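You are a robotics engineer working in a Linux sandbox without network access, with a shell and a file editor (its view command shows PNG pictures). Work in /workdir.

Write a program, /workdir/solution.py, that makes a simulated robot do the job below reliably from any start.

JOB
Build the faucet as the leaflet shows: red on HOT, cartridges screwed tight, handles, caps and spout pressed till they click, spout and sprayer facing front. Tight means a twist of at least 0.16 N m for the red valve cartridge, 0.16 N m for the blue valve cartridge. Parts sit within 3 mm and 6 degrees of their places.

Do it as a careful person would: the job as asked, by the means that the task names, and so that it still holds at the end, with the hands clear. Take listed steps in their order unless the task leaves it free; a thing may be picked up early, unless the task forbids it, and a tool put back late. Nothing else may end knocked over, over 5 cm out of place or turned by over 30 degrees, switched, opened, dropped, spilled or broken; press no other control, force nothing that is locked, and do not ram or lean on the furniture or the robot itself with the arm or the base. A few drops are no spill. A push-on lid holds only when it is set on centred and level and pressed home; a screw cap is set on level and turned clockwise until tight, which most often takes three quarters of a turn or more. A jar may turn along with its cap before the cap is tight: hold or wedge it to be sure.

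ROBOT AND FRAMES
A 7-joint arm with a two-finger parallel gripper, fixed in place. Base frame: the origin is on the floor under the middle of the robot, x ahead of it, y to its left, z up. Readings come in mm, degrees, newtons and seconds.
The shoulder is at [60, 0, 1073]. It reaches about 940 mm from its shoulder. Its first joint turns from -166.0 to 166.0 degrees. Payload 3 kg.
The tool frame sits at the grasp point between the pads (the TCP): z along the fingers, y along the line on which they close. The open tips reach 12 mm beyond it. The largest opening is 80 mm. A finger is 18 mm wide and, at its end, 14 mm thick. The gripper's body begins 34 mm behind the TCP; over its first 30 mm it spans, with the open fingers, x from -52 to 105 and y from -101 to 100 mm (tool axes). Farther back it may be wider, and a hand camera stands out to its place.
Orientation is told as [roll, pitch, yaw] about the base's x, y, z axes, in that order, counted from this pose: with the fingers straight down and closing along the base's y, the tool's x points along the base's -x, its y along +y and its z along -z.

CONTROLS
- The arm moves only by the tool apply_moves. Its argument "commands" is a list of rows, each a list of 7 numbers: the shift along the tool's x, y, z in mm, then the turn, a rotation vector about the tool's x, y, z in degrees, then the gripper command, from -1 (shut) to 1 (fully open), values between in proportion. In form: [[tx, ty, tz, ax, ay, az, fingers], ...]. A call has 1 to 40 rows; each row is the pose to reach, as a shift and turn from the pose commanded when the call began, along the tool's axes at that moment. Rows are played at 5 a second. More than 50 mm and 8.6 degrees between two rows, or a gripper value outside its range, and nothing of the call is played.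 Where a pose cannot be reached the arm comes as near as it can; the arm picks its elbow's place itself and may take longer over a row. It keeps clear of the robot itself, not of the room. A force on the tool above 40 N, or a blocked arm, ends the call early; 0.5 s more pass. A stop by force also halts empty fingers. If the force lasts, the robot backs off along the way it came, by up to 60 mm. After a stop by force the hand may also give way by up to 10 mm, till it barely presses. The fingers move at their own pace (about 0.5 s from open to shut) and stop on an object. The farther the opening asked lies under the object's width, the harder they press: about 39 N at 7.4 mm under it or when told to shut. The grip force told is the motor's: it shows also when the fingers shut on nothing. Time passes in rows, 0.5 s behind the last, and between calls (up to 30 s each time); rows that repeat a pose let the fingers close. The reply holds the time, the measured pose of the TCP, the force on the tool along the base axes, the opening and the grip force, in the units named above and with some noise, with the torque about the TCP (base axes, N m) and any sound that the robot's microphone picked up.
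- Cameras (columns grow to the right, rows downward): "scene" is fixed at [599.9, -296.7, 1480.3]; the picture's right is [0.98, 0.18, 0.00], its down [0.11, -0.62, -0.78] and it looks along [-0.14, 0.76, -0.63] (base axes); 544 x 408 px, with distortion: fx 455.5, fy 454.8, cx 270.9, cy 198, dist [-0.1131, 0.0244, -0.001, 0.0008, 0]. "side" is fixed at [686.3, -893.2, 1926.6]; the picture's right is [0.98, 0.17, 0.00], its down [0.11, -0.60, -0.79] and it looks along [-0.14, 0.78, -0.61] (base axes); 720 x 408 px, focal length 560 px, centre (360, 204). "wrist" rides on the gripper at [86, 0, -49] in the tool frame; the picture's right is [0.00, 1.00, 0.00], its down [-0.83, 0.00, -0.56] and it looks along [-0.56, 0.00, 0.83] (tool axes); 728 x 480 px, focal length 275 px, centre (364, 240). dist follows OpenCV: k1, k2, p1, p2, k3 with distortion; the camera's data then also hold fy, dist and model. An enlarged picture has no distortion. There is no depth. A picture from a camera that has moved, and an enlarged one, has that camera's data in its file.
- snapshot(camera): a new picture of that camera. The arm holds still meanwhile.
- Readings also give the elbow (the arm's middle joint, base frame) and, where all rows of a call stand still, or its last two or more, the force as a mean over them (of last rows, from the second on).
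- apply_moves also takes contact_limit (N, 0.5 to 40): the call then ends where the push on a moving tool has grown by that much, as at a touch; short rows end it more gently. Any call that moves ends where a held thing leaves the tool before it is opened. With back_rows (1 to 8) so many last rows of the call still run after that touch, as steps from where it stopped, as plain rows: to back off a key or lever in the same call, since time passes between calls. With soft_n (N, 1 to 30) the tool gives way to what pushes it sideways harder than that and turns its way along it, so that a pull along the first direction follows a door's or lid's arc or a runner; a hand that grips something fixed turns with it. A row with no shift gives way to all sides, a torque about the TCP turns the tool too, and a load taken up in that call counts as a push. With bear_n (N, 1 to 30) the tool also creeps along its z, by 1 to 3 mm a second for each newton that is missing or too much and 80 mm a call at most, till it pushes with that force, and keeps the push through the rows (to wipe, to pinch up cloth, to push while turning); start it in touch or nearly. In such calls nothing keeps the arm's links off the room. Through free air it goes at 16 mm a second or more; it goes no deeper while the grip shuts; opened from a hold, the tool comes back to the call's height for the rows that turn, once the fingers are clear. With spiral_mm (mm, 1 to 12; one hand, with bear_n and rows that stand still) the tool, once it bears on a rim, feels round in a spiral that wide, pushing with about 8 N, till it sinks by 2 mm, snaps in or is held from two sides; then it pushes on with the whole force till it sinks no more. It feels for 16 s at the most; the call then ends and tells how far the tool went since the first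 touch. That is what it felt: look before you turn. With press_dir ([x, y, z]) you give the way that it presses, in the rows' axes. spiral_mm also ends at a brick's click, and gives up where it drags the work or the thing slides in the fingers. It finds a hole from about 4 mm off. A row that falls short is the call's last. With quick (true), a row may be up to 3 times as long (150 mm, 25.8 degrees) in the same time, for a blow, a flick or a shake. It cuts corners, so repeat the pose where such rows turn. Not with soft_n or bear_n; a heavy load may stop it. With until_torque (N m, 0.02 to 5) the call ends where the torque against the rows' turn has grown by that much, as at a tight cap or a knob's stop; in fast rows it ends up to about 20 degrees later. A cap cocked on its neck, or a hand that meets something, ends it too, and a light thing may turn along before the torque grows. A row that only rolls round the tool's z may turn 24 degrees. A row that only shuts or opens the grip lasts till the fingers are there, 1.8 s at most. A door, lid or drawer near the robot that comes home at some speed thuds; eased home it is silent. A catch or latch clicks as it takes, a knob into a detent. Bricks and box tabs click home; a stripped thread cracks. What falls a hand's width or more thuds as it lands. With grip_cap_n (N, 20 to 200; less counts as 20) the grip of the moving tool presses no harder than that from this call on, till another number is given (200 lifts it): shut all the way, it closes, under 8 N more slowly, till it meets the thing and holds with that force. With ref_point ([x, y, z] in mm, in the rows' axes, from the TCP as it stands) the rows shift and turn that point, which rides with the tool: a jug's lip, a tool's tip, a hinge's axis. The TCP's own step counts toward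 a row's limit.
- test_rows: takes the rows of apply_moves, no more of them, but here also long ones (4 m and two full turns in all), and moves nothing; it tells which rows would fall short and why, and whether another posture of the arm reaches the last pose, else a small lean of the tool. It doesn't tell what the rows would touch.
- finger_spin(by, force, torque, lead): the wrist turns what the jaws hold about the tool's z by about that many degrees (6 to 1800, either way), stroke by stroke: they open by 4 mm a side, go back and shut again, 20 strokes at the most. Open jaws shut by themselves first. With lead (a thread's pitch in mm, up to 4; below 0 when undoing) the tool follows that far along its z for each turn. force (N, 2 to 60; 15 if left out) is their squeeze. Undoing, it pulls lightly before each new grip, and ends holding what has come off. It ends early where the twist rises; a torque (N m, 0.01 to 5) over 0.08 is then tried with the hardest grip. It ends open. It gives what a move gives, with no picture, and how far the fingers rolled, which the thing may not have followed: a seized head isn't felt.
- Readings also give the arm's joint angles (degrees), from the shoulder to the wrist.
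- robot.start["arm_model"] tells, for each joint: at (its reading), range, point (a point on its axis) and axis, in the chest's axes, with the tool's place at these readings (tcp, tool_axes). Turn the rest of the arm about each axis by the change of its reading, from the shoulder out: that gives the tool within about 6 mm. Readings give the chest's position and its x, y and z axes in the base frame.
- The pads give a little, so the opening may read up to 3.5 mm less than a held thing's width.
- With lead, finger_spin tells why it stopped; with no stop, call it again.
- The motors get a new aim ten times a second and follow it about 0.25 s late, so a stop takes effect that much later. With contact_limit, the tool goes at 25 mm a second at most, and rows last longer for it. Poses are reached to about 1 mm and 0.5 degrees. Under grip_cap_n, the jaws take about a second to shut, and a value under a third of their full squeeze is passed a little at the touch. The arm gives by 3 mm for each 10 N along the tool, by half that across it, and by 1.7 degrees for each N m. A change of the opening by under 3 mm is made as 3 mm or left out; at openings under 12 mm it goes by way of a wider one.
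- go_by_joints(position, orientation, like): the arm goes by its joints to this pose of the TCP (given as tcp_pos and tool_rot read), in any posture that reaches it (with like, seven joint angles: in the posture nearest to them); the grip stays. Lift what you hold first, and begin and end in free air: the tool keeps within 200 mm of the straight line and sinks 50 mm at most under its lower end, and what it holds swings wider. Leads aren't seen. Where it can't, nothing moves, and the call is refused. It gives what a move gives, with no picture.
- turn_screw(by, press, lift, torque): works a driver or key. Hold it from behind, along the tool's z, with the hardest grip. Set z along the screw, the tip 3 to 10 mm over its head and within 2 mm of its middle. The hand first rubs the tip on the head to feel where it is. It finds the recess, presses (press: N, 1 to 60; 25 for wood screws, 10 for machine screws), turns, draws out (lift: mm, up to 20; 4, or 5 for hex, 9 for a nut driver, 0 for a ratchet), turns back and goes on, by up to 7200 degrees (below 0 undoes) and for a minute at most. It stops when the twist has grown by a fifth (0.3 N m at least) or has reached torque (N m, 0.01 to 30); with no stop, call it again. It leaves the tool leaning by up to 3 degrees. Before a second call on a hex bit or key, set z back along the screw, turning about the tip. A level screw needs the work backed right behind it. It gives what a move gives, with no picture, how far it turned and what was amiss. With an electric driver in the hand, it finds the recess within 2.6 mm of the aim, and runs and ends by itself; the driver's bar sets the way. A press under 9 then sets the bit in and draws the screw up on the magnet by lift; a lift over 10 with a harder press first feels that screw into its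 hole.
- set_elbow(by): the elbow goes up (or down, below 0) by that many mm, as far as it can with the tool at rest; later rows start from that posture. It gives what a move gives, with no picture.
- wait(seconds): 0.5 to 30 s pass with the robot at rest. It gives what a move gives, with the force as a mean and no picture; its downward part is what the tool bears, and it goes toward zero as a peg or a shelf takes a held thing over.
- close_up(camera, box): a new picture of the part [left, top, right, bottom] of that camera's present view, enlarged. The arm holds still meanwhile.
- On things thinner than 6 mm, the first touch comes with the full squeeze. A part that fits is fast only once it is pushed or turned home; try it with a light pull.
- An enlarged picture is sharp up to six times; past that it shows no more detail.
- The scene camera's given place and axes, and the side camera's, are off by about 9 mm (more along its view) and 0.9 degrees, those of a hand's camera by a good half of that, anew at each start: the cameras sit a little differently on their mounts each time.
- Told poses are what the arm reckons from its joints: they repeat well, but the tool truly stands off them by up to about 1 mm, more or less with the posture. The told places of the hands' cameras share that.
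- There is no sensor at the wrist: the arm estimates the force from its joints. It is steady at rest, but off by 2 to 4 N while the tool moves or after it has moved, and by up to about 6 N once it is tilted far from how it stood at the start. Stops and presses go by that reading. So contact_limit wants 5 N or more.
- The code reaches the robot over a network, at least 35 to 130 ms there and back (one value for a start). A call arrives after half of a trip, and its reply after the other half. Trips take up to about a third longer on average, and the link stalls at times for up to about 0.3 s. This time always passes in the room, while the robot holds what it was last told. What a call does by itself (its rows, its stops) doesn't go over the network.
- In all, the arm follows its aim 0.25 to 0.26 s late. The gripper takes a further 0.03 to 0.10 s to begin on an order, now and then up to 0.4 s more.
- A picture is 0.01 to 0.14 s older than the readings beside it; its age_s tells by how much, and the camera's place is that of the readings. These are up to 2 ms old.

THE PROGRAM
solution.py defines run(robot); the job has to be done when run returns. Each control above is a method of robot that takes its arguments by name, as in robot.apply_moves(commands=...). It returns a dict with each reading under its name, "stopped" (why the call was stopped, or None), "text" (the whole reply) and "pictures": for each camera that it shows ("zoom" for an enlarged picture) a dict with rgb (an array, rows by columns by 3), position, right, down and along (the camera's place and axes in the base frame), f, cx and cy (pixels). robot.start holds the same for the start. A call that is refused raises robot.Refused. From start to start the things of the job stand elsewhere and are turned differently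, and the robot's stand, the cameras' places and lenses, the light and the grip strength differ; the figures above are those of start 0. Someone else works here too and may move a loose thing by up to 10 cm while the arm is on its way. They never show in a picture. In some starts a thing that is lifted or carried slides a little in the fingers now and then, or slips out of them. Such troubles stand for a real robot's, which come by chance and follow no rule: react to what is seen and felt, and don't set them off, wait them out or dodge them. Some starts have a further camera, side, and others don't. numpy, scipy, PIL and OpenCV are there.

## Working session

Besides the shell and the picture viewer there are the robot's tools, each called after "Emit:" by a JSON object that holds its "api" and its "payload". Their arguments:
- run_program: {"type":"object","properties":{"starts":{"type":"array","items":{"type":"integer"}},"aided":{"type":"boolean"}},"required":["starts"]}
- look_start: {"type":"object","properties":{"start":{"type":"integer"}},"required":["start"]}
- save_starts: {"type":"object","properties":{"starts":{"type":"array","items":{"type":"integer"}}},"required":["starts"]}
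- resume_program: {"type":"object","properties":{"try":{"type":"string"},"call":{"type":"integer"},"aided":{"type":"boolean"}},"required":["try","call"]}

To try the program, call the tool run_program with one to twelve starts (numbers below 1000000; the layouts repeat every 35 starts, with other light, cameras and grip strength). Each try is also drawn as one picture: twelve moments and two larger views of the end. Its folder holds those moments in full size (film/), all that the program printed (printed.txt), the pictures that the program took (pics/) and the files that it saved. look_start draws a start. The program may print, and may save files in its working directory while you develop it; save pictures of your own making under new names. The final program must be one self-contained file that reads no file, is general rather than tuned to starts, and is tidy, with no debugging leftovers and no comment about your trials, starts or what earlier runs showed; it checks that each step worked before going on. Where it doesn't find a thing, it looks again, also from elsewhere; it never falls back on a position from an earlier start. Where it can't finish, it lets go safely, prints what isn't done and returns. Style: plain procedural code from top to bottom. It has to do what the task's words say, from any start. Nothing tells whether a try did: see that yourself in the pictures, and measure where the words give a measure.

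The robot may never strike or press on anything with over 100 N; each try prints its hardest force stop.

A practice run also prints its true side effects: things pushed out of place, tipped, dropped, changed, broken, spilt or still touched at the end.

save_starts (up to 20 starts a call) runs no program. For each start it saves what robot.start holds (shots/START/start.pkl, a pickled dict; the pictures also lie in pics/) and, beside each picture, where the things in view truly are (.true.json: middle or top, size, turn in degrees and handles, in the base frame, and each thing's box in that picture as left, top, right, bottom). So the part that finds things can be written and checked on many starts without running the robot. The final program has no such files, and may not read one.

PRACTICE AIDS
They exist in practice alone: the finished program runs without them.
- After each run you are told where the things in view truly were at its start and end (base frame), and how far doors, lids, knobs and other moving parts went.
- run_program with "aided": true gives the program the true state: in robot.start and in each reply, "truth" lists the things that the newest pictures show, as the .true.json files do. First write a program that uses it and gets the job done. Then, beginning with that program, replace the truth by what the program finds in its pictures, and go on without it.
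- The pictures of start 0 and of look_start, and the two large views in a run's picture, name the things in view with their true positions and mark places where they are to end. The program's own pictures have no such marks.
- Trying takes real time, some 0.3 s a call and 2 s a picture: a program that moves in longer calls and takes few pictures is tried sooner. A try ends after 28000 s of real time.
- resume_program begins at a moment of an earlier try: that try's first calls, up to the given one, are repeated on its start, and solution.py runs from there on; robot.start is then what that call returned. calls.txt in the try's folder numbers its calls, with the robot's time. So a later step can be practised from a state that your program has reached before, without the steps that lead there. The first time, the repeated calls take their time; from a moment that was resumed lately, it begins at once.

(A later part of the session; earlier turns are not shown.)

Emit:
{"api": "run_program", "payload": {"starts": [0,3,4,7,9,11,27,29,31,16], "aided": true}}

```text
start 0: the program ran to its end; ended at 1468 s after 632 calls; force stops 0; side effects: none; picture: runs/027_start0/film.png
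truly, at the start (base frame, mm): faucet body middle [549.0, 473.0, 792.0], turned -46.0 degrees; valve cover middle [240.0, 472.0, 764.0], turned 133.0 degrees; valve cover middle [477.0, 382.0, 770.0], turned -149.0 degrees; spout collar middle [243.0, 610.0, 761.0], turned 36.0 degrees; side sprayer middle [822.0, 264.0, 808.0], turned -46.0 degrees; red valve cartridge middle [412.0, 674.0, 778.0], turned -46.0 degrees; red ringed handle middle [303.0, 549.0, 771.0], turned -46.0 degrees; red index cap middle [383.0, 455.0, 759.0], turned 20.0 degrees; blue valve cartridge middle [744.0, 327.0, 778.0], turned -46.0 degrees; blue ringed handle middle [614.0, 224.0, 771.0], turned -46.0 degrees; blue index cap middle [554.0, 258.0, 759.0], turned -126.0 degrees; gooseneck spout middle [320.0, 739.0, 860.0], turned -46.0 degrees; gray kit board middle [520.0, 445.0, 763.0], turned -46.0 degrees
truly, at the end (base frame, mm): faucet body middle [549.0, 472.0, 792.0], turned -46.0 degrees; valve cover middle [593.0, 426.0, 806.0], turned 83.0 degrees; valve cover middle [455.0, 569.0, 806.0], turned -124.0 degrees; spout collar middle [525.0, 497.0, 797.0], turned 61.0 degrees; side sprayer middle [640.0, 366.0, 830.0], turned -46.0 degrees; red valve cartridge middle [455.0, 570.0, 815.0], turned -96.0 degrees; red ringed handle middle [455.0, 570.0, 844.0], turned -56.0 degrees; red index cap middle [455.0, 570.0, 863.0], turned 20.0 degrees; blue valve cartridge middle [594.0, 426.0, 815.0], turned -2.0 degrees; blue ringed handle middle [594.0, 426.0, 844.0], turned -31.0 degrees; blue index cap middle [594.0, 426.0, 863.0], turned -116.0 degrees; gooseneck spout middle [461.0, 529.0, 801.0], turned -55.0 degrees; gray kit board middle [520.0, 445.0, 763.0],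 turned -46.0 degrees
spout failed: the spout is not to be seen
Stopped: the sprayer is not to be seen. Not done: sprayer

start 3: the program ran to its end; ended at 1218 s after 598 calls; force stops 0; side effects: none; picture: runs/027_start3/film.png
truly, at the start (base frame, mm): faucet body middle [446.0, 626.0, 792.0], turned -44.0 degrees; valve cover middle [58.0, 728.0, 770.0], turned -67.0 degrees; valve cover middle [461.0, 231.0, 770.0], turned -83.0 degrees; spout collar middle [106.0, 537.0, 759.0], turned 84.0 degrees; side sprayer middle [689.0, 361.0, 808.0], turned -42.0 degrees; red valve cartridge middle [252.0, 743.0, 778.0], turned -42.0 degrees; red ringed handle middle [152.0, 611.0, 771.0], turned -42.0 degrees; red index cap middle [177.0, 565.0, 759.0], turned -63.0 degrees; blue valve cartridge middle [607.0, 419.0, 778.0], turned -42.0 degrees; blue ringed handle middle [484.0, 307.0, 771.0], turned -42.0 degrees; blue index cap middle [407.0, 378.0, 759.0], turned -42.0 degrees; gooseneck spout middle [157.0, 802.0, 860.0], turned -43.0 degrees
truly, at the end (base frame, mm): faucet body middle [446.0, 626.0, 792.0], turned -44.0 degrees; valve cover middle [349.0, 720.0, 806.0], turned -63.0 degrees; valve cover middle [492.0, 581.0, 806.0], turned -77.0 degrees; spout collar middle [421.0, 650.0, 797.0], turned -41.0 degrees; side sprayer middle [542.0, 524.0, 830.0], turned -44.0 degrees; red valve cartridge middle [348.0, 719.0, 815.0], turned -93.0 degrees; red ringed handle middle [348.0, 719.0, 844.0], turned -58.0 degrees; red index cap middle [348.0, 719.0, 863.0], turned -72.0 degrees; blue valve cartridge middle [493.0, 581.0, 815.0], turned 22.0 degrees; blue ringed handle middle [493.0, 581.0, 845.0], turned -28.0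 degrees; blue index cap middle [493.0, 581.0, 863.0], turned -37.0 degrees; gooseneck spout middle [381.0, 610.0, 916.0], turned -44.0 degrees; gray kit board middle [376.0, 522.0, 763.0], turned -42.0 degrees
Stopped: the sprayer is not to be seen. Not done: sprayer

start 4: the program ran to its end; ended at 947 s after 465 calls; force stops 0; side effects: none; picture: runs/027_start4/film.png
truly, at the start (base frame, mm): faucet body middle [670.0, 60.0, 792.0], turned -90.0 degrees; valve cover middle [553.0, 388.0, 770.0], turned -176.0 degrees; valve cover middle [770.0, -46.0, 770.0], turned 65.0 degrees; spout collar middle [530.0, 22.0, 761.0], turned 93.0 degrees; side sprayer middle [721.0, -280.0, 808.0], turned -90.0 degrees; red valve cartridge middle [711.0, 300.0, 778.0], turned -90.0 degrees; red ringed handle middle [543.0, 305.0, 771.0], turned 81.0 degrees; red index cap middle [531.0, 199.0, 759.0], turned 65.0 degrees; blue valve cartridge middle [709.0, -180.0, 778.0], turned -90.0 degrees; blue ringed handle middle [545.0, -164.0, 771.0], turned -90.0 degrees; blue index cap middle [545.0, -59.0, 759.0], turned -90.0 degrees; gooseneck spout middle [691.0, 411.0, 860.0], turned -91.0 degrees; gray kit board middle [630.0, 61.0, 763.0], turned -90.0 degrees
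truly, at the end (base frame, mm): faucet body middle [670.0, 60.0, 792.0], turned -90.0 degrees; valve cover middle [670.0, 197.0, 806.0], turned 49.0 degrees; valve cover middle [670.0, -4.0, 806.0], turned 56.0 degrees; spout collar middle [670.0, 96.0, 797.0], turned 43.0 degrees; side sprayer middle [662.0, -80.0, 830.0], turned -89.0 degrees; red valve cartridge middle [670.0, 195.0, 815.0], turned -141.0 degrees; red ringed handle middle [670.0, 195.0, 844.0], turned 66.0 degrees; red index cap middle [670.0, 195.0, 863.0], turned 60.0 degrees; blue valve cartridge middle [670.0, -5.0, 815.0], turned -45.0 degrees; blue ringed handle middle [670.0, -5.0, 844.0], turned -70.0 degrees; blue index cap middle [670.0, -5.0, 863.0], turned -85.0 degrees; gooseneck spout middle [613.0, 96.0, 916.0], turned -90.0 degrees; gray kit board middle [630.0, 61.0, 763.0], turned -90.0 degrees

start 7: the program ran to its end; ended at 1479 s after 628 calls; force stops 0; side effects: wj tap spout on the floor; picture: runs/027_start7/film.png
truly, at the start (base frame, mm): faucet body middle [521.0, 623.0, 792.0], turned 131.0 degrees; valve cover middle [254.0, 493.0, 770.0], turned -94.0 degrees; valve cover middle [343.0, 377.0, 765.0], turned -105.0 degrees; spout collar middle [427.0, 348.0, 761.0], turned 8.0 degrees; side sprayer middle [747.0, 372.0, 808.0], turned -43.0 degrees; red valve cartridge middle [317.0, 762.0, 778.0], turned -43.0 degrees; red ringed handle middle [214.0, 632.0, 771.0], turned -43.0 degrees; red index cap middle [291.0, 559.0, 759.0], turned -43.0 degrees; blue valve cartridge middle [654.0, 460.0, 766.0], turned 139.0 degrees; blue ringed handle middle [538.0, 337.0, 771.0], turned 30.0 degrees; blue index cap middle [481.0, 385.0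, 759.0], turned 166.0 degrees; gooseneck spout middle [222.0, 823.0, 860.0], turned -44.0 degrees; gray kit board middle [436.0, 539.0, 763.0], turned -43.0 degrees
truly, at the end (base frame, mm): faucet body middle [521.0, 622.0, 792.0], turned 131.0 degrees; valve cover middle [479.0, 671.0, 806.0], turned 26.0 degrees; valve cover middle [609.0, 521.0, 806.0], turned 163.0 degrees; spout collar middle [544.0, 596.0, 797.0], turned 134.0 degrees; side sprayer middle [436.0, 734.0, 830.0], turned 132.0 degrees; red valve cartridge middle [608.0, 520.0, 815.0], turned -98.0 degrees; red ringed handle middle [608.0, 520.0, 844.0], turned -79.0 degrees; red index cap middle [608.0, 520.0, 863.0], turned -70.0 degrees; blue valve cartridge middle [478.0, 672.0, 815.0], turned 109.0 degrees; blue ringed handle middle [478.0, 672.0, 844.0], turned -20.0 degrees; blue index cap middle [478.0, 672.0, 863.0], turned 88.0 degrees; gooseneck spout middle [366.0, 158.0, 13.0], turned -11.0 degrees; gray kit board middle [437.0, 539.0, 763.0], turned -43.0 degrees
spout failed: the spout is not to be seen

start 9: the program ran to its end; ended at 1001 s after 517 calls; force stops 0; side effects: none; picture: runs/027_start9/film.png
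truly, at the start (base frame, mm): faucet body middle [614.0, -439.0, 792.0], turned 33.0 degrees; valve cover middle [721.0, -93.0, 770.0], turned -165.0 degrees; valve cover middle [338.0, -433.0, 770.0], turned -103.0 degrees; spout collar middle [360.0, -603.0, 761.0], turned -171.0 degrees; side sprayer middle [424.0, -700.0, 808.0], turned -133.0 degrees; red valve cartridge middle [807.0, -265.0, 778.0], turned -133.0 degrees; red ringed handle middle [676.0, -164.0, 771.0], turned -133.0 degrees; red index cap middle [634.0, -224.0, 759.0], turned 85.0 degrees; blue valve cartridge middle [483.0, -618.0, 778.0], turned -133.0 degrees; blue ringed handle middle [371.0, -496.0, 771.0], turned -133.0 degrees; blue index cap middle [442.0, -418.0, 759.0], turned -133.0 degrees; gooseneck spout middle [867.0, -169.0, 860.0], turned -133.0 degrees; gray kit board middle [586.0, -387.0, 763.0], turned -133.0 degrees
truly, at the end (base frame, mm): faucet body middle [614.0, -438.0, 792.0], turned 33.0 degrees; valve cover middle [667.0, -403.0, 806.0], turned 170.0 degrees; valve cover middle [500.0, -512.0, 806.0], turned -77.0 degrees; spout collar middle [584.0, -457.0, 797.0], turned -117.0 degrees; side sprayer middle [735.0, -369.0, 830.0], turned 33.0 degrees; red valve cartridge middle [500.0, -512.0, 815.0], turned 168.0 degrees; red ringed handle middle [500.0, -512.0, 844.0], turned -167.0 degrees; red index cap middle [500.0, -512.0, 863.0], turned 55.0 degrees; blue valve cartridge middle [668.0, -403.0, 815.0], turned -33.0 degrees; blue ringed handle middle [668.0, -403.0, 844.0], turned -152.0 degrees; blue index cap middle [668.0, -403.0, 863.0], turned -116.0 degrees; gooseneck spout middle [615.0, -505.0, 916.0], turned 33.0 degrees; gray kit board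 middle [586.0, -387.0, 763.0], turned -133.0 degrees

start 11: the program ran to its end; ended at 1330 s after 676 calls; force stops 0; side effects: none; picture: runs/027_start11/film.png
truly, at the start (base frame, mm): faucet body middle [672.0, 50.0, 792.0], turned -89.0 degrees; valve cover middle [479.0, 176.0, 770.0], turned -37.0 degrees; valve cover middle [803.0, -218.0, 770.0], turned 173.0 degrees; spout collar middle [479.0, 27.0, 761.0], turned 94.0 degrees; side sprayer middle [732.0, -288.0, 808.0], turned -89.0 degrees; red valve cartridge middle [687.0, 297.0, 767.0], turned 157.0 degrees; red ringed handle middle [555.0, 272.0, 771.0], turned -155.0 degrees; red index cap middle [559.0, 169.0, 759.0], turned -143.0 degrees; blue valve cartridge middle [718.0, -189.0, 778.0], turned -89.0 degrees; blue ringed handle middle [553.0, -178.0, 771.0], turned -89.0 degrees; blue index cap middle [550.0, -73.0, 759.0], turned -89.0 degrees; gooseneck spout middle [683.0, 401.0, 860.0], turned -89.0 degrees; gray kit board middle [632.0, 49.0, 763.0], turned -89.0 degrees
truly, at the end (base frame, mm): faucet body middle [672.0, 50.0, 792.0], turned -89.0 degrees; valve cover middle [668.0, 185.0, 806.0], turned -42.0 degrees; valve cover middle [673.0, -15.0, 806.0], turned 133.0 degrees; spout collar middle [671.0, 85.0, 797.0], turned 139.0 degrees; side sprayer middle [722.0, -276.0, 767.0], turned 174.0 degrees; red valve cartridge middle [668.0, 185.0, 815.0], turned 171.0 degrees; red ringed handle middle [668.0, 185.0, 844.0], turned -165.0 degrees; red index cap middle [668.0, 185.0, 863.0], turned -143.0 degrees; blue valve cartridge middle [673.0, -15.0, 815.0], turned -44.0 degrees; blue ringed handle middle [673.0, -15.0, 844.0], turned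 -68.0 degrees; blue index cap middle [673.0, -15.0, 863.0], turned -84.0 degrees; gooseneck spout middle [614.0, 84.0, 916.0], turned -89.0 degrees
Stopped: the hand has no way to move the sprayer. Not done: sprayer

start 27: the program ran to its end; ended at 1179 s after 599 calls; force stops 0; side effects: wj tap spout was dropped, not set down; wj tap sprayer was dropped, not set down; picture: runs/027_start27/film.png
truly, at the start (base frame, mm): faucet body middle [594.0, -116.0, 792.0], turned 88.0 degrees; valve cover middle [457.0, 190.0, 770.0], turned -11.0 degrees; valve cover middle [601.0, -462.0, 770.0], turned -80.0 degrees; spout collar middle [428.0, -104.0, 761.0], turned 106.0 degrees; side sprayer middle [667.0, -457.0, 808.0], turned -92.0 degrees; red valve cartridge middle [675.0, 123.0, 778.0], turned -92.0 degrees; red ringed handle middle [510.0, 114.0, 771.0], turned -92.0 degrees; red index cap middle [512.0, 32.0, 759.0], turned -95.0 degrees; blue valve cartridge middle [658.0, -357.0, 778.0], turned -92.0 degrees; blue ringed handle middle [494.0, -336.0, 771.0], turned -92.0 degrees; blue index cap middle [501.0, -260.0, 759.0], turned 137.0 degrees; gooseneck spout middle [659.0, 234.0, 860.0], turned -92.0 degrees; gray kit board middle [587.0, -114.0, 763.0], turned -92.0 degrees
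truly, at the end (base frame, mm): faucet body middle [593.0, -116.0, 792.0], turned 88.0 degrees; valve cover middle [595.0, -51.0, 806.0], turned -21.0 degrees; valve cover middle [589.0, -252.0, 806.0], turned -49.0 degrees; spout collar middle [591.0, -151.0, 797.0], turned 86.0 degrees; side sprayer middle [887.0, -299.0, 755.0], turned 172.0 degrees; red valve cartridge middle [589.0, -251.0, 815.0], turned 173.0 degrees; red ringed handle middle [589.0, -251.0, 844.0], turned -117.0 degrees; red index cap middle [589.0, -251.0, 863.0], turned -108.0 degrees; blue valve cartridge middle [595.0, -51.0, 815.0], turned -67.0 degrees; blue ringed handle middle [595.0, -51.0, 844.0], turned -84.0 degrees; blue index cap middle [595.0, -51.0, 863.0], turned 132.0 degrees; gooseneck spout middle [649.0, -153.0, 916.0], turned 88.0 degrees; gray kit board middle [587.0, -114.0, 763.0], turned -92.0 degrees
Stopped: the hand has no way to move the sprayer. Not done: sprayer

start 29: the program ran to its end; ended at 1209 s after 635 calls; force stops 0; side effects: none; picture: runs/027_start29/film.png
truly, at the start (base frame, mm): faucet body middle [413.0, 465.0, 792.0], turned 145.0 degrees; valve cover middle [186.0, 397.0, 770.0], turned 153.0 degrees; valve cover middle [251.0, 361.0, 770.0], turned -11.0 degrees; spout collar middle [339.0, 349.0, 761.0], turned -133.0 degrees; side sprayer middle [651.0, 260.0, 808.0], turned -45.0 degrees; red valve cartridge middle [234.0, 664.0, 778.0], turned -45.0 degrees; red ringed handle middle [128.0, 537.0, 771.0], turned -45.0 degrees; red index cap middle [154.0, 486.0, 759.0], turned 35.0 degrees; blue valve cartridge middle [572.0, 323.0, 778.0], turned -45.0 degrees; blue ringed handle middle [430.0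, 227.0, 771.0], turned -17.0 degrees; blue index cap middle [370.0, 292.0, 759.0], turned -45.0 degrees; gooseneck spout middle [142.0, 728.0, 860.0], turned -46.0 degrees; gray kit board middle [346.0, 437.0, 763.0], turned -45.0 degrees
truly, at the end (base frame, mm): faucet body middle [413.0, 464.0, 792.0], turned 145.0 degrees; valve cover middle [359.0, 501.0, 806.0], turned 152.0 degrees; valve cover middle [522.0, 386.0, 806.0], turned -7.0 degrees; spout collar middle [441.0, 443.0, 797.0], turned -84.0 degrees; side sprayer middle [303.0, 551.0, 830.0], turned 145.0 degrees; red valve cartridge middle [523.0, 386.0, 815.0], turned 176.0 degrees; red ringed handle middle [523.0, 386.0, 844.0], turned -89.0 degrees; red index cap middle [523.0, 386.0, 863.0], turned -6.0 degrees; blue valve cartridge middle [360.0, 502.0, 815.0], turned 24.0 degrees; blue ringed handle middle [360.0, 502.0, 844.0], turned 14.0 degrees; blue index cap middle [360.0, 502.0, 863.0], turned -31.0 degrees; gooseneck spout middle [474.0, 490.0, 916.0], turned 145.0 degrees; gray kit board middle [347.0, 437.0, 763.0], turned -45.0 degrees

start 31: the program ran to its end; ended at 1178 s after 553 calls; force stops 0; side effects: none; picture: runs/027_start31/film.png
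truly, at the start (base frame, mm): faucet body middle [413.0, 470.0, 792.0], turned -47.0 degrees; valve cover middle [121.0, 752.0, 770.0], turned 30.0 degrees; valve cover middle [692.0, 159.0, 770.0], turned 147.0 degrees; spout collar middle [567.0, 265.0, 761.0], turned 159.0 degrees; side sprayer middle [683.0, 257.0, 808.0], turned -47.0 degrees; red valve cartridge middle [278.0, 673.0, 778.0], turned -47.0 degrees; red ringed handle middle [176.0, 531.0, 771.0], turned 165.0 degrees; red index cap middle [240.0, 473.0, 759.0], turned -47.0 degrees; blue valve cartridge middle [606.0, 322.0, 778.0], turned -47.0 degrees; blue ringed handle middle [475.0, 197.0, 771.0], turned 58.0 degrees; blue index cap middle [404.0, 297.0, 759.0], turned -47.0 degrees; gooseneck spout middle [188.0, 740.0, 860.0], turned -47.0 degrees
truly, at the end (base frame, mm): faucet body middle [413.0, 470.0, 792.0], turned -47.0 degrees; valve cover middle [321.0, 568.0, 806.0], turned -6.0 degrees; valve cover middle [457.0, 423.0, 806.0], turned -123.0 degrees; spout collar middle [389.0, 495.0, 797.0], turned -105.0 degrees; side sprayer middle [528.0, 347.0, 830.0], turned -48.0 degrees; red valve cartridge middle [321.0, 569.0, 815.0], turned -82.0 degrees; red ringed handle middle [321.0, 569.0, 844.0], turned 156.0 degrees; red index cap middle [321.0, 569.0, 863.0], turned -36.0 degrees; blue valve cartridge middle [457.0, 422.0, 815.0], turned 58.0 degrees; blue ringed handle middle [457.0, 422.0, 844.0], turned 78.0 degrees; blue index cap middle [457.0, 422.0, 863.0], turned -41.0 degrees; gooseneck spout middle [347.0, 457.0, 916.0], turned -47.0 degrees; gray kit board middle [384.0, 443.0, 763.0], turned -47.0 degrees
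Stopped: the sprayer is not to be seen. Not done: sprayer

start 16: the program ran to its end; ended at 972 s after 476 calls; force stops 0; side effects: none; picture: runs/027_start16/film.png
truly, at the start (base frame, mm): faucet body middle [497.0, 416.0, 792.0], turned -45.0 degrees; valve cover middle [194.0, 599.0, 770.0], turned 117.0 degrees; valve cover middle [729.0, 176.0, 770.0], turned -80.0 degrees; spout collar middle [396.0, 340.0, 761.0], turned 1.0 degrees; side sprayer middle [777.0, 236.0, 808.0], turned -47.0 degrees; red valve cartridge middle [372.0, 651.0, 778.0], turned -47.0 degrees; red ringed handle middle [262.0, 527.0, 771.0], turned -47.0 degrees; red index cap middle [334.0, 450.0, 759.0], turned -47.0 degrees; blue valve cartridge middle [700.0, 300.0, 778.0], turned -47.0 degrees; blue ringed handle middle [569.0, 198.0, 771.0], turned -47.0 degrees; blue index cap middle [525.0, 229.0, 759.0], turned -113.0 degrees; gooseneck spout middle [282.0, 717.0, 860.0], turned -47.0 degrees; gray kit board middle [478.0, 421.0, 763.0], turned -47.0 degrees
truly, at the end (base frame, mm): faucet body middle [497.0, 415.0, 792.0], turned -45.0 degrees; valve cover middle [402.0, 510.0, 806.0], turned 127.0 degrees; valve cover middle [543.0, 369.0, 806.0], turned 25.0 degrees; spout collar middle [472.0, 440.0, 797.0], turned 46.0 degrees; side sprayer middle [591.0, 311.0, 830.0], turned -44.0 degrees; red valve cartridge middle [401.0, 511.0, 815.0], turned -103.0 degrees; red ringed handle middle [401.0, 511.0, 844.0], turned -47.0 degrees; red index cap middle [401.0, 511.0, 863.0], turned -37.0 degrees; blue valve cartridge middle [543.0, 370.0, 815.0], turned 9.0 degrees; blue ringed handle middle [543.0, 370.0, 844.0], turned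 -32.0 degrees; blue index cap middle [543.0, 370.0, 863.0], turned -101.0 degrees; gooseneck spout middle [432.0, 400.0, 916.0], turned -45.0 degrees; gray kit board middle [478.0, 421.0, 763.0], turned -47.0 degrees
```

```bash
cd /workdir; ls; wc -l src/*.py; python3 dev/s.py 27 | cut -c1-500
```

```text
dev
pics
runs
shots
solution.py
src
start0
  387 src/a_vision.py
  192 src/b_find.py
  350 src/c_plan.py
  137 src/d_move.py
  277 src/e_look.py
  367 src/f_job.py
   42 src/z_dev.py
 1752 total
027_start0 t 1467.8 END cpu 396 spout failed: the spout is not to be seen
Stopped: the sprayer is not to be seen. Not done: sprayer
  [valve cover 65 L200] v030_inspect 0.73 t20
  [blue handle 65 L288] sunk 12.8/15.6
  [spout -35 L469] !! injected drop spout [473. 567. 894.] | !! injected: spout | SURVEY | SURVEY | SURVEY | SURVEY | SURVEY | SURVEY | SURVEY | SURVEY | SURVEY | SURVEY
  [sprayer 140 L707] !! injected drop sprayer [647. 372. 826.] | !! injected: sprayer | SURVEY | SURVEY | SURVEY | SURVEY | SURVEY | SURVEY | SURVEY | SURVEY | SURVEY | SURVEY
027_start3 t 1218.2 END cpu 195 Stopped: the sprayer is not to be seen. Not done: sprayer
  [spout collar -35 L435] v075_inspect 0.75 t29 | plan spout collar c72 lean36 final
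  [spout -35 L475] !! injected drop spout [241. 746. 897.] | THUD | !! injected: spout | SURVEY | v088_inspect 0.74 t88 | plan spout c155 lean22 stage
  [sprayer 140 L610] !! injected drop sprayer [547. 530. 826.] | !! injected: sprayer | SURVEY | SURVEY | v109_inspect 0.28 t86 | SURVEY | SURVEY | SURVEY | SURVEY | SURVEY | SURVEY | v110_inspect 0.32 t74 | SURVEY | SURVEY
027_start4 t 947.2 END cpu 80 
  [blue handle 65 L285] sunk 13.4/15.6
  [spout -35 L462] !! injected drop spout [701. 297. 895.] | THUD | !! injected: spout | SURVEY | v088_inspect 0.70 t102 | plan spout c131 lean42 final
  [sprayer 140 L549] !! injected drop sprayer [ 721. -250.  826.] | !! injected: sprayer | SURVEY | sunk 23.0/25.7 | sunk 22.7/25.7
027_start7 t 1478.8 END cpu 371 spout failed: the spout is not to be seen
  [blue cartridge 65 L99] v011_inspect 0.18 t77 | SURVEY | v012_inspect 0.81 t90 | plan blue cartridge c217 lean0 stage | v016_inspect 0.88 t90 | plan blue cartridge c76 lean30 final
  [valve cover -135 L210] v026_inspect 0.68 t22 | v027_confirm 0.41 t22 | v034_seated 0.32 t1
  [blue handle 65 L336] sunk 11.6/15.6
  [blue cap 65 L421] sunk 5.1/5.5
  [spout collar -35 L466] sunk 15.2/43.5
  [spout -35 L515] plan spout c74 lean18 stage | !! injected drop spout [507. 593. 892.] | THUD | !! injected: spout | SURVEY | SURVEY | SURVEY | SURVEY | SURVEY | SURVEY | SURVEY | SURVEY | SURVEY | SURVEY
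  [sprayer 140 L751] SWING sprayer 90 67 | !! injected drop sprayer [681. 339. 825.] | !! injected: sprayer | SURVEY | v101_inspect 0.84 t92 | plan sprayer c139 lean25 stage
027_start9 t 1000.7 END cpu 76 
  [blue handle 65 L280] v049_confirm 0.00 t0 | !! the blue handle is no longer where it was seen | SURVEY
  [blue cap 65 L414] hold 1.7/9.6 | v075_hold 0.35 t10
  [spout -35 L505] !! injected drop spout [ 816. -187.  854.] | THUD | !! injected: spout | SURVEY | v092_inspect 0.65 t91 | plan spout c203 lean24 stage | hold 10.4/3.2 | hold 9.8/3.3
  [sprayer 140 L645] !! injected drop sprayer [ 386. -591.  905.] | THUD | !! injected: sprayer | SURVEY
027_start11 t 1329.6 END cpu 145 Stopped: the hand has no way to move the sprayer. Not done: sprayer
  [red cartridge -135 L51] v001_inspect 0.78 t82 | plan red cartridge c241 lean8 stage | v004_inspect 0.15 t85 | SURVEY | v005_inspect 0.60 t90 | plan red cartridge c92 lean30 final
  [spout -35 L512] !! injected drop spout [730. 394. 849.] | THUD | !! injected: spout | SURVEY | v092_inspect 0.67 t92 | plan spout c169 lean16 final
  [sprayer 140 L603] !! injected drop sprayer [ 713. -203.  826.] | !! injected: sprayer | SURVEY | v105_inspect 0.77 t92 | !! the hand has no way to move the sprayer | SURVEY | v106_inspect 0.82 t92 | !! the hand has no way to move the sprayer | SURVEY | v107_inspect 0.81 t92 | !! the hand has no way to move the sprayer | SURVEY | v108_inspect 0.69 t92 | !! the hand has no way to move the sprayer | SURVEY | v109_inspect 0.63 t92 | !! the hand has no way to move the sprayer | SURVEY | v110_inspe
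027_start16 t 971.9 END cpu 98 
  [blue cap 65 L378] v071_hold 0.29 t0 | v073_hold 0.36 t0 | sunk 4.9/5.5
  [spout -35 L470] !! injected drop spout [472. 439. 895.] | !! injected: spout | SURVEY
  [sprayer 140 L567] !! injected drop sprayer [676. 284. 826.] | !! injected: sprayer | SURVEY | hold 4.4/1.9 | sunk 25.2/25.7 | hold 3.8/1.9
027_start27 t 1178.6 END cpu 139 Stopped: the hand has no way to move the sprayer. Not done: sprayer
  [blue handle 65 L276] sunk 13.0/15.6
  [red cap -135 L325] sunk 5.0/5.5
  [spout -35 L456] !! injected drop spout [644. -17. 893.] | THUD | THUD | !! injected: spout | SURVEY | v088_inspect 0.64 t87
  [sprayer 140 L544] !! injected drop sprayer [ 622. -266. 1035.] | THUD | !! injected: sprayer | SURVEY | v101_inspect 0.89 t92 | !! the hand has no way to move the sprayer | SURVEY | v102_inspect 0.89 t91 | !! the hand has no way to move the sprayer | SURVEY | v103_inspect 0.84 t92 | !! the hand has no way to move the sprayer | SURVEY | v104_inspect 0.88 t92 | !! the hand has no way to move the sprayer | SURVEY | v105_inspect 0.86 t92 | !! the hand has no way to move the sprayer | SURVEY | v10
027_start29 t 1208.8 END cpu 113 
  [red cartridge -135 L51] THUD | !! the red cartridge slipped out of the fingers | SURVEY
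  [spout -35 L509] !! injected drop spout [230. 726. 894.] | THUD | !! injected: spout | SURVEY | v092_inspect 0.75 t98 | plan spout c109 lean38 final | hold 6.1/2.5 | body stays 0 [0. 0.] | SURVEY | body stays 0 [0. 0.] | SURVEY | body stays 0 [0. 0.] | SURVEY | body stays 0 [0. 0.] | SURVEY | body stays 0 [0. 0.] | SURVEY | body stays 0 [0. 0.] | SURVEY | !! the spout could not be lined up | hold 19.7/4.8 | SURVEY | hold 6.9/2.9 | hold 4.6/2.0
  [sprayer 140 L844] !! injected drop sprayer [657. 265. 830.] | !! injected: sprayer | SURVEY | scene 0.36 | scene 0.37
027_start31 t 1177.7 END cpu 211 Stopped: the sprayer is not to be seen. Not done: sprayer
  [valve cover -135 L155] plan valve cover c98 lean53 final | v022_confirm 0.33 t1 | v023_confirm 0.41 t0 | v029_seated 0.40 t0
  [spout -35 L465] !! injected drop spout [231. 758. 848.] | THUD | !! injected: spout | SURVEY | v088_inspect 0.57 t91 | plan spout c212 lean16 final | scene 0.0 | scene 0
  [sprayer 140 L554] !! injected drop sprayer [534. 352. 825.] | !! injected: sprayer | SURVEY | SURVEY | SURVEY | v101_inspect 0.24 t123 | SURVEY | SURVEY | SURVEY | SURVEY | SURVEY | SURVEY | SURVEY
```

```bash
cd /workdir; cat src/f_job.py
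```

```text
# ---------------------------------------------------------------- handling parts

def locate(job, kind, x):
    """The loose part of a kind that is nearest to its place, freshly seen."""
    refuted = []
    for tries in range(10):
        if tries:
            survey(job, refuted[-2:] if tries % 3 != 1 else [])
        things = [thing for thing in job['things'] if thing['kind'] is kind]
        thing = min(things, key=lambda each: np.linalg.norm(each['pose'][0] - point_of(job['body'], (x, 0, 0))), default=None)
        if thing and not inspect(job, thing):
            job['things'] = [other for other in job['things'] if other is not thing]
            refuted.append(thing)
        elif thing:
            job['rear'] = max(REAR, point_of(chain(inverse(job['board']), thing['pose']), kind['skin'])[:, 1].max() + 8)
            foot = point_of(inverse(job['body']), thing['pose'][0])
            thing['on_body'] = np.hypot(foot[0] - x, foot[1]) < 8 and thing['pose'][1][2, 2] > 0.9
            thing['rise'] = max(kind['hover'] - foot[2], 12) if thing['on_body'] else 50
            return thing
    raise Lost(f"the {kind['name']} is not to be seen")


def in_stand(job, thing):
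    return not thing['kind']['round'] and thing['pose'][1][2, 2] > 0.98 and thing['pose'][0][2] < job['board'][0][2] + 10


def spare_sites(job, kind, x, blocks):
    """Where a part can be left to be taken anew: on the board, and a tall one also turned at its place."""
    lying = stances_of(kind, 'lying')
    if kind['round']:
        return board_sites(kind, job['board'], blocks, stances_of(kind, 'upright') + lying[:12:2])
    turned = [home_site(kind, job['body'], x, yaw) for yaw in range(30, 360, 30)]
    return turned + board_sites(kind, job['board'], blocks, lying[::5])


def plan_direct(job, thing, x, blocks, whim=0):
    return plan_move(thing, [home_site(thing['kind'], job['body'], x)], blocks, whim)


def plan_step(job, thing, x, whim):
    """How to take a part to its place: at once, or else by way of a pose in which it is taken anew."""
    kind, blocks = thing['kind'], obstacles(job, [thing])
    plans = [plan_direct(job, thing, x, blocks, whim)]
    if plans[0]['cost'] > 140 + whim:
        sites = spare_sites(job, kind, x, blocks)
        upright = [dict(site, cost=100) for site in sites if site['pose'][1][2, 2] > 0.9]
        plans.append(plan_move(thing, sites, blocks, whim, [home_site(kind, job['body'], x)] + upright[::2]))
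        if in_stand(job, thing):
            plans.append(plan_swing(thing, blocks, lambda pose: 30 + plan_direct(job, dict(thing, pose=pose), x, blocks)['cost']))
    return min(plans, key=lambda plan: plan['cost'])


def take(job, thing, grasp):
    """Grips a thing and lifts it. Gives False, with the hand free again, if it sits fast on the body."""
    kind = thing['kind']
    goal = chain(thing['pose'], grasp['pose'])
    set_fingers(job, grasp['width'] + 2 * GAP)
    travel(job, backed(goal, APPROACH))
    confirm(job, thing)
    go(job, backed(goal, 30), 8)
    go(job, goal, 4, contact_limit=9)
    confirm(job, thing)
    set_fingers(job, 0)
    if not (grasp['width'] - 5 if grasp['exact'] else 5) < job['reading']['grip_width'] < grasp['width'] + 5:
        raise Trouble(f"the fingers did not close on the {kind['name']}")
    place, rot = chain(inverse(job['tool']), thing['pose'])
    if kind['round'] and grasp['exact']:
        level = swing(rot[:, 2], rot[:, 2] * [1, 0, 1])
        place, rot = level @ place * [1, 0, 1], level @ rot
    job['things'] = [other for other in job['things'] if other is not thing]
    job['held'] = dict(grasp, kind=kind, pose=(place, rot), score=0.6)
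    if thing['on_body'] and play(job, line(job['tool'], shifted(job['tool'], 6 * UP), 0.6), contact_limit=9):
        release(job)
        return False
    go(job, shifted(goal, thing['rise'] * UP), 8)
    if grasp['exact']:
        measure_hold(job, [look(job, middle_of(in_hand(job)) - 8 * UP, kind['size'] + 16)])
    return True


def release(job):
    """Opens the fingers and draws them off the part."""
    thing = dict(in_hand(job), rise=50)
    job['held'] = None
    job['things'].append(thing)
    set_fingers(job, thing['width'] + 2 * GAP)
    go(job, backed(job['tool'], APPROACH), 10)


def placing(job, site, spins):
    """The best tool pose that has the held part at a site, with its cost; a round part may be spun about its axis."""
    kind, (place, rot) = job['held']['kind'], site['pose']
    rots = [rot]
    if kind['round']:
        now = in_hand(job)['pose'][1]
        rots = [turn(spin * rot[:, 2]) @ swing(now[:, 2], rot[:, 2]) @ now for spin in spins]
    poses = [chain((place, each), inverse(job['held']['pose'])) for each in rots]
    places, rots = (np.array([pose[i] for pose in poses]) for i in (0, 1))
    costs = stop_costs(job['held']['width'], places, rots, site['hover'], obstacles(job))
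    return poses[costs.argmin()], costs.min()


def bring(job, site, extra):
    """Carries the held part over a site, extra higher than it is aimed from. Gives the tool pose at which it would rest there."""
    goal, cost = placing(job, site, range(0, 360, 5))
    log('   placing cost', np.round(cost), 'lean', round(angle_between(goal[1][:, 2], -UP)))  # dev
    if not np.isfinite(cost):
        raise Trouble(f"the {job['held']['kind']['name']} can't be put down as it is held")
    travel(job, shifted(goal, (site['hover'] + extra) * UP))
    return goal


def aim(job, site):
    """Lines the held part up over its place on the body by sight, and gives the tool pose at which it has slid down."""
    kind = job['held']['kind']
    on_body = chain(inverse(job['body']), site['pose'])
    for _ in range(6):
        foot = in_hand(job)['pose'][0]
        views = [look(job, (middle_of(in_hand(job)) + foot) / 2 - 14 * UP, max(kind['size'] + 12, 46))]
        found = measure_site(job, behind(views[0], [in_hand(job)]), site['x']) or body_stays(job)
        if found:
            measure_hold(job, views + (scene_views(job, foot) if not kind['round'] else []))
        else:
            draw_back(job)
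            survey(job)
        site['pose'] = chain(job['body'], on_body)
        goal, cost = placing(job, site, [0])
        hover = shifted(goal, site['hover'] * UP)
        distance, angle = apart(hover, job['tool'])
        log('   aim', round(distance, 1), round(angle, 1), np.round(cost))  # dev
        if not found or angle > 6 or not np.isfinite(cost):
            bring(job, site, 0)
        elif distance > 4:
            go(job, hover, 8)
        else:
            return goal
    raise Trouble(f"the {kind['name']} could not be lined up")


def body_stays(job):
    """Whether a whole view shows the body where it is thought to be."""
    pose, score = fit(assembly(job), job['body'], [behind(look(job), [in_hand(job)])], (1, 1, 0, 0, 0, 0.3), (4, 3, 2))
    log('   body stays', round(score, 2), np.round(apart(pose, job['body']), 1))  # dev
    return score > 0.3 and max(apart(pose, job['body'])) < 2


def lower(job, goal, site, feel):
    """Lets the held part down till it touches, feeling for the fit if told to, and tells whether it slid to its rest."""
    def height():
        return job['tool'][0][2] - goal[0][2]

    def sink():
        heights = [height()]
        while heights[-1] > -20:
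            heights.append(heights[-1] - (1 if heights[-1] < 3 or heights[-1] > site['entry'] - 3 else 2.5))
        log('   miss', (point_of(job['tool'], job['held']['pose'][0]) - point_of(goal, job['held']['pose'][0]))[:2].round(1))  # dev
        play(job, [shifted(job['tool'], (each - heights[0]) * UP) for each in heights[1:]], contact_limit=6)
        log('   sunk to', round(height(), 1), 'of', round(site['entry'], 1))  # dev

    close_in(job, shifted(goal, (site['entry'] + 3) * UP), job['held']['pose'][0])
    sink()
    if feel and height() > max(site['entry'] - 3, 2.5):
        bear(job, 6, 3, spiral_mm=1.5 + feel)
        sink()
    for _ in range(3):
        if 2 < height() < site['entry'] - 3:
            bear(job, 9, 12, soft_n=4)
            log('   borne to', round(height(), 1))  # dev
    return height() < 2.5


def put(job, site):
    """Sets the held part at a site, presses it till it clicks where it has to, and lets go. Tells whether it clicked."""
    kind = job['held']['kind']
    if site['x'] is None:
        goal = bring(job, site, 0)
        play(job, line(job['tool'], shifted(goal, -5 * UP), 1.5), contact_limit=6)
        release(job)
        return False
    # The hand comes in high, as the part may have slid down in the fingers on the way.
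    bring(job, site, 14)
    for tries in range(5):
        goal = aim(job, site)
        job['snaps'] = 0
        if lower(job, goal, site, tries + kind['round']):
            for force in (16, 24, 30, 30) if site['final'] and kind['joint'] == 'click' else ():
                if not job['snaps']:
                    bear(job, force, 10)
            release(job)
            return job['snaps'] > 0
        go(job, shifted(job['tool'], (goal[0][2] + site['hover'] - job['tool'][0][2]) * UP), 6)
    raise Trouble(f"the {kind['name']} would not go down")


def screw(job, kind, x):
    """Turns a cartridge that stands in its seat till it is tight."""
    place = point_of(job['body'], kind['middle'] + [x, 0, kind['rest'] + 3])
    goal = place, pointing(bearing_of(place))
    set_fingers(job, kind['width'] + 2 * GAP)
    travel(job, backed(goal, APPROACH))
    close_in(job, goal, np.zeros(3), contact_limit=9)
    tight = 0
    for _ in range(6):
        if tight < 2:
            tight = tight + 1 if 'torque asked' in str(call(job, 'finger_spin', by=1200, force=15, torque=0.25, lead=2)) else 0
    job['opening'] = job['reading']['grip_width']
    go(job, backed(job['tool'], APPROACH), 10)
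    return tight == 2


def make_room(job, thing, x):
    """Swings the spout round in its stand where that eases the way to a thing, and tells whether it did."""
    spout = next((other for other in job['things'] if other['kind'] is SPOUT and in_stand(job, other)), None)
    if spout is None or spout is thing:
        return False
    others = obstacles(job, [thing, spout])

    def hardship(pose):
        blocks = others + (blocks_of(SPOUT['shape'], pose) if pose else [])
        by_stages = 130 + min(take_costs(grip, thing, blocks).min() for grip in grips_of(thing['kind']))
        return min(plan_direct(job, thing, x, blocks)['cost'], by_stages)

    now = hardship(spout['pose'])
    if not hardship(None) < now - 80:
        return False
    spout = locate(job, SPOUT, POST)
    if not any(other is thing for other in job['things']):
        return True
    blocks = obstacles(job, [spout])
    plan = plan_swing(spout, blocks, lambda pose: hardship(pose)
                      + 0.2 * min(plan_direct(job, dict(spout, pose=pose), POST, blocks)['cost'], 160))
    log('   room', now, plan['cost'])  # dev
    if plan['cost'] < now:
        swivel(job, spout, plan)
    return plan['cost'] < now


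def swivel(job, thing, plan):
    """Swings a tall part round in its stand."""
    log('   SWING', thing['kind']['name'], plan['angle'], round(plan['cost']))  # dev
    thing['rise'] = SWING_RISE
    take(job, thing, plan['grasp'])
    follow(job, [swung(job['tool'], plan['pivot'], angle) for angle in np.linspace(0, plan['angle'], 40)])
    play(job, line(job['tool'], shifted(job['tool'], -(SWING_RISE + 4) * UP), 1), contact_limit=6)
    release(job)


def set_aside(job):
    """Puts the held part down where it does no harm; at the worst just as it hangs from the upright hand."""
    kind, (place, rot), blocks = job['held']['kind'], job['held']['pose'], obstacles(job)
    x = next(x for each, x in STEPS[len(job['built']):] + STEPS if each is kind)
    height = max(point_of((place, rot), kind['skin'])[:, 2].max(), 15) - place[2]
    hanging = board_sites(kind, job['board'], blocks, [(pointing(yaw) @ rot, height) for yaw in range(0, 360, 45)])
    sites = spare_sites(job, kind, x, blocks) + [dict(site, cost=300) for site in hanging]
    put(job, min(sites, key=lambda site: site['cost'] + placing(job, site, range(0, 360, 15))[1]))


def draw_back(job):
    """Takes the hand straight up out of the kit, if need be with a lean towards the robot."""
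    if not job['held']:
        set_fingers(job, max(job['opening'], min(job['reading']['grip_width'] + 2 * GAP, 80)))
    for rise in (60, 60, 60, 60):
        place, rot = job['tool']
        radius = min(radius_of(place), max(radius_of(place) - 25, 620))
        goal = at_bearing(bearing_of(place), radius if place[2] > job['board'][0][2] + 110 else radius_of(place), place[2] + rise), rot
        if place[2] < job['board'][0][2] + 260 and np.isfinite(strain_of([goal], load_balls(job), [])[0]):
            go(job, goal, 12)


def recover(job):
    """After trouble: frees the hand and looks at the board anew."""
    draw_back(job)
    if job['held']:
        set_aside(job)
        draw_back(job)
    survey(job)


def build(job, kind, x):
    """Does one step of the leaflet and checks it."""
    why, failures = None, 0
    for _ in range(12):
        try:
            if why:
                recover(job)
                why = None
            unwind(job)
            thing = locate(job, kind, x)
            plan = plan_step(job, thing, x, 10 * failures)
            if plan['cost'] > 160 and make_room(job, thing, x):
                continue
            if not np.isfinite(plan['cost']):
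                raise Trouble(f"the hand has no way to move the {kind['name']}")
            if 'angle' in plan:
                swivel(job, thing, plan)
                continue
            log_plan(thing, plan)  # dev
            fast = put(job, plan['site']) if take(job, thing, plan['grasp']) else True
            if not plan['site']['final']:
                continue
            if kind['joint'] == 'thread':
                fast = (fast or seated(job, thing, x, kind['rest'])) and screw(job, kind, x)
            if (fast or kind['joint'] == 'loose') and seated(job, thing, x, kind['home']):
                job['things'].pop()
                job['built'].append((kind, x))
                return
            raise Trouble(f"the {kind['name']} is not home")
        except Trouble as trouble:
            log('TROUBLE', trouble)  # dev
            why, failures = trouble, failures + 1
    raise why or Trouble(f"the {kind['name']} did not get to its place")


# ---------------------------------------------------------------- the job

def new_job(robot):
    job = dict(robot=robot, held=None, body=None, board=None, things=[], built=[], lenses={}, snaps=0, surveys=0, rear=REAR,
               opening=min(robot.start['grip_width'], 80))
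    note(job, robot.start)
    for name in ('wrist', 'scene'):
        view = make_view(robot.start['pictures'][name], np.zeros(6))
        pose = view['place'], view['axes'].T
        job['lenses'][name] = dict(pose=chain(inverse(job['tool']), pose) if name == 'wrist' else pose, f=view['f'],
                                   middle=view['middle'], mount=view['mount'], frame=np.array(view['clear'].shape[::-1]))
    return job


def align_scene_camera(job):
    view = look(job, point_of(job['body'], (0, 0, 45)), 170, 'scene')
    lens = job['lenses']['scene']
    fits = []
    for shift in [(x, y) for x in (0, -24, 24) for y in (0, -24, 24)]:
        lens['mount'][:] = *shift, 0, 0, 0, 0
        score = fit(BODY, job['body'], [view], (0,) * 6, (18, 14, 10, 6, 4, 2), mount_slack=(8, 8, 12, 0.9, 0.9, 0.9))[1]
        fits.append((score, lens['mount'].tolist()))
    lens['mount'][:] = max(fits)[1]
    log('scene', round(max(fits)[0], 2), lens['mount'].round(1))  # dev


def let_go(job):
    """Ends with nothing in the hand and the hand clear of the kit."""
    try:
        if job['held']:
            draw_back(job)
            set_aside(job)
    except Trouble:
        if job['held']:
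            play(job, line(job['tool'], shifted(job['tool'], -300 * UP), 4), contact_limit=7)
            release(job)
    set_fingers(job, max(job['opening'], 40))
    travel(job, high_station(job))


def run(robot):
    job = new_job(robot)
    try:
        list_parts(job, first_look(job))
        align_scene_camera(job)
        for kind, x in STEPS:
            log('=====', kind['name'], x, job['reading']['clock'])  # dev
            build(job, kind, x)
    except (Trouble, Lost, robot.Refused) as why:
        print(f'Stopped: {why}. Not done:', ', '.join(kind['name'] for kind, _ in STEPS[len(job['built']):]))
    try:
        let_go(job)
    except (Trouble, robot.Refused) as why:
        print(f'The hand could not be drawn clear: {why}.')
```

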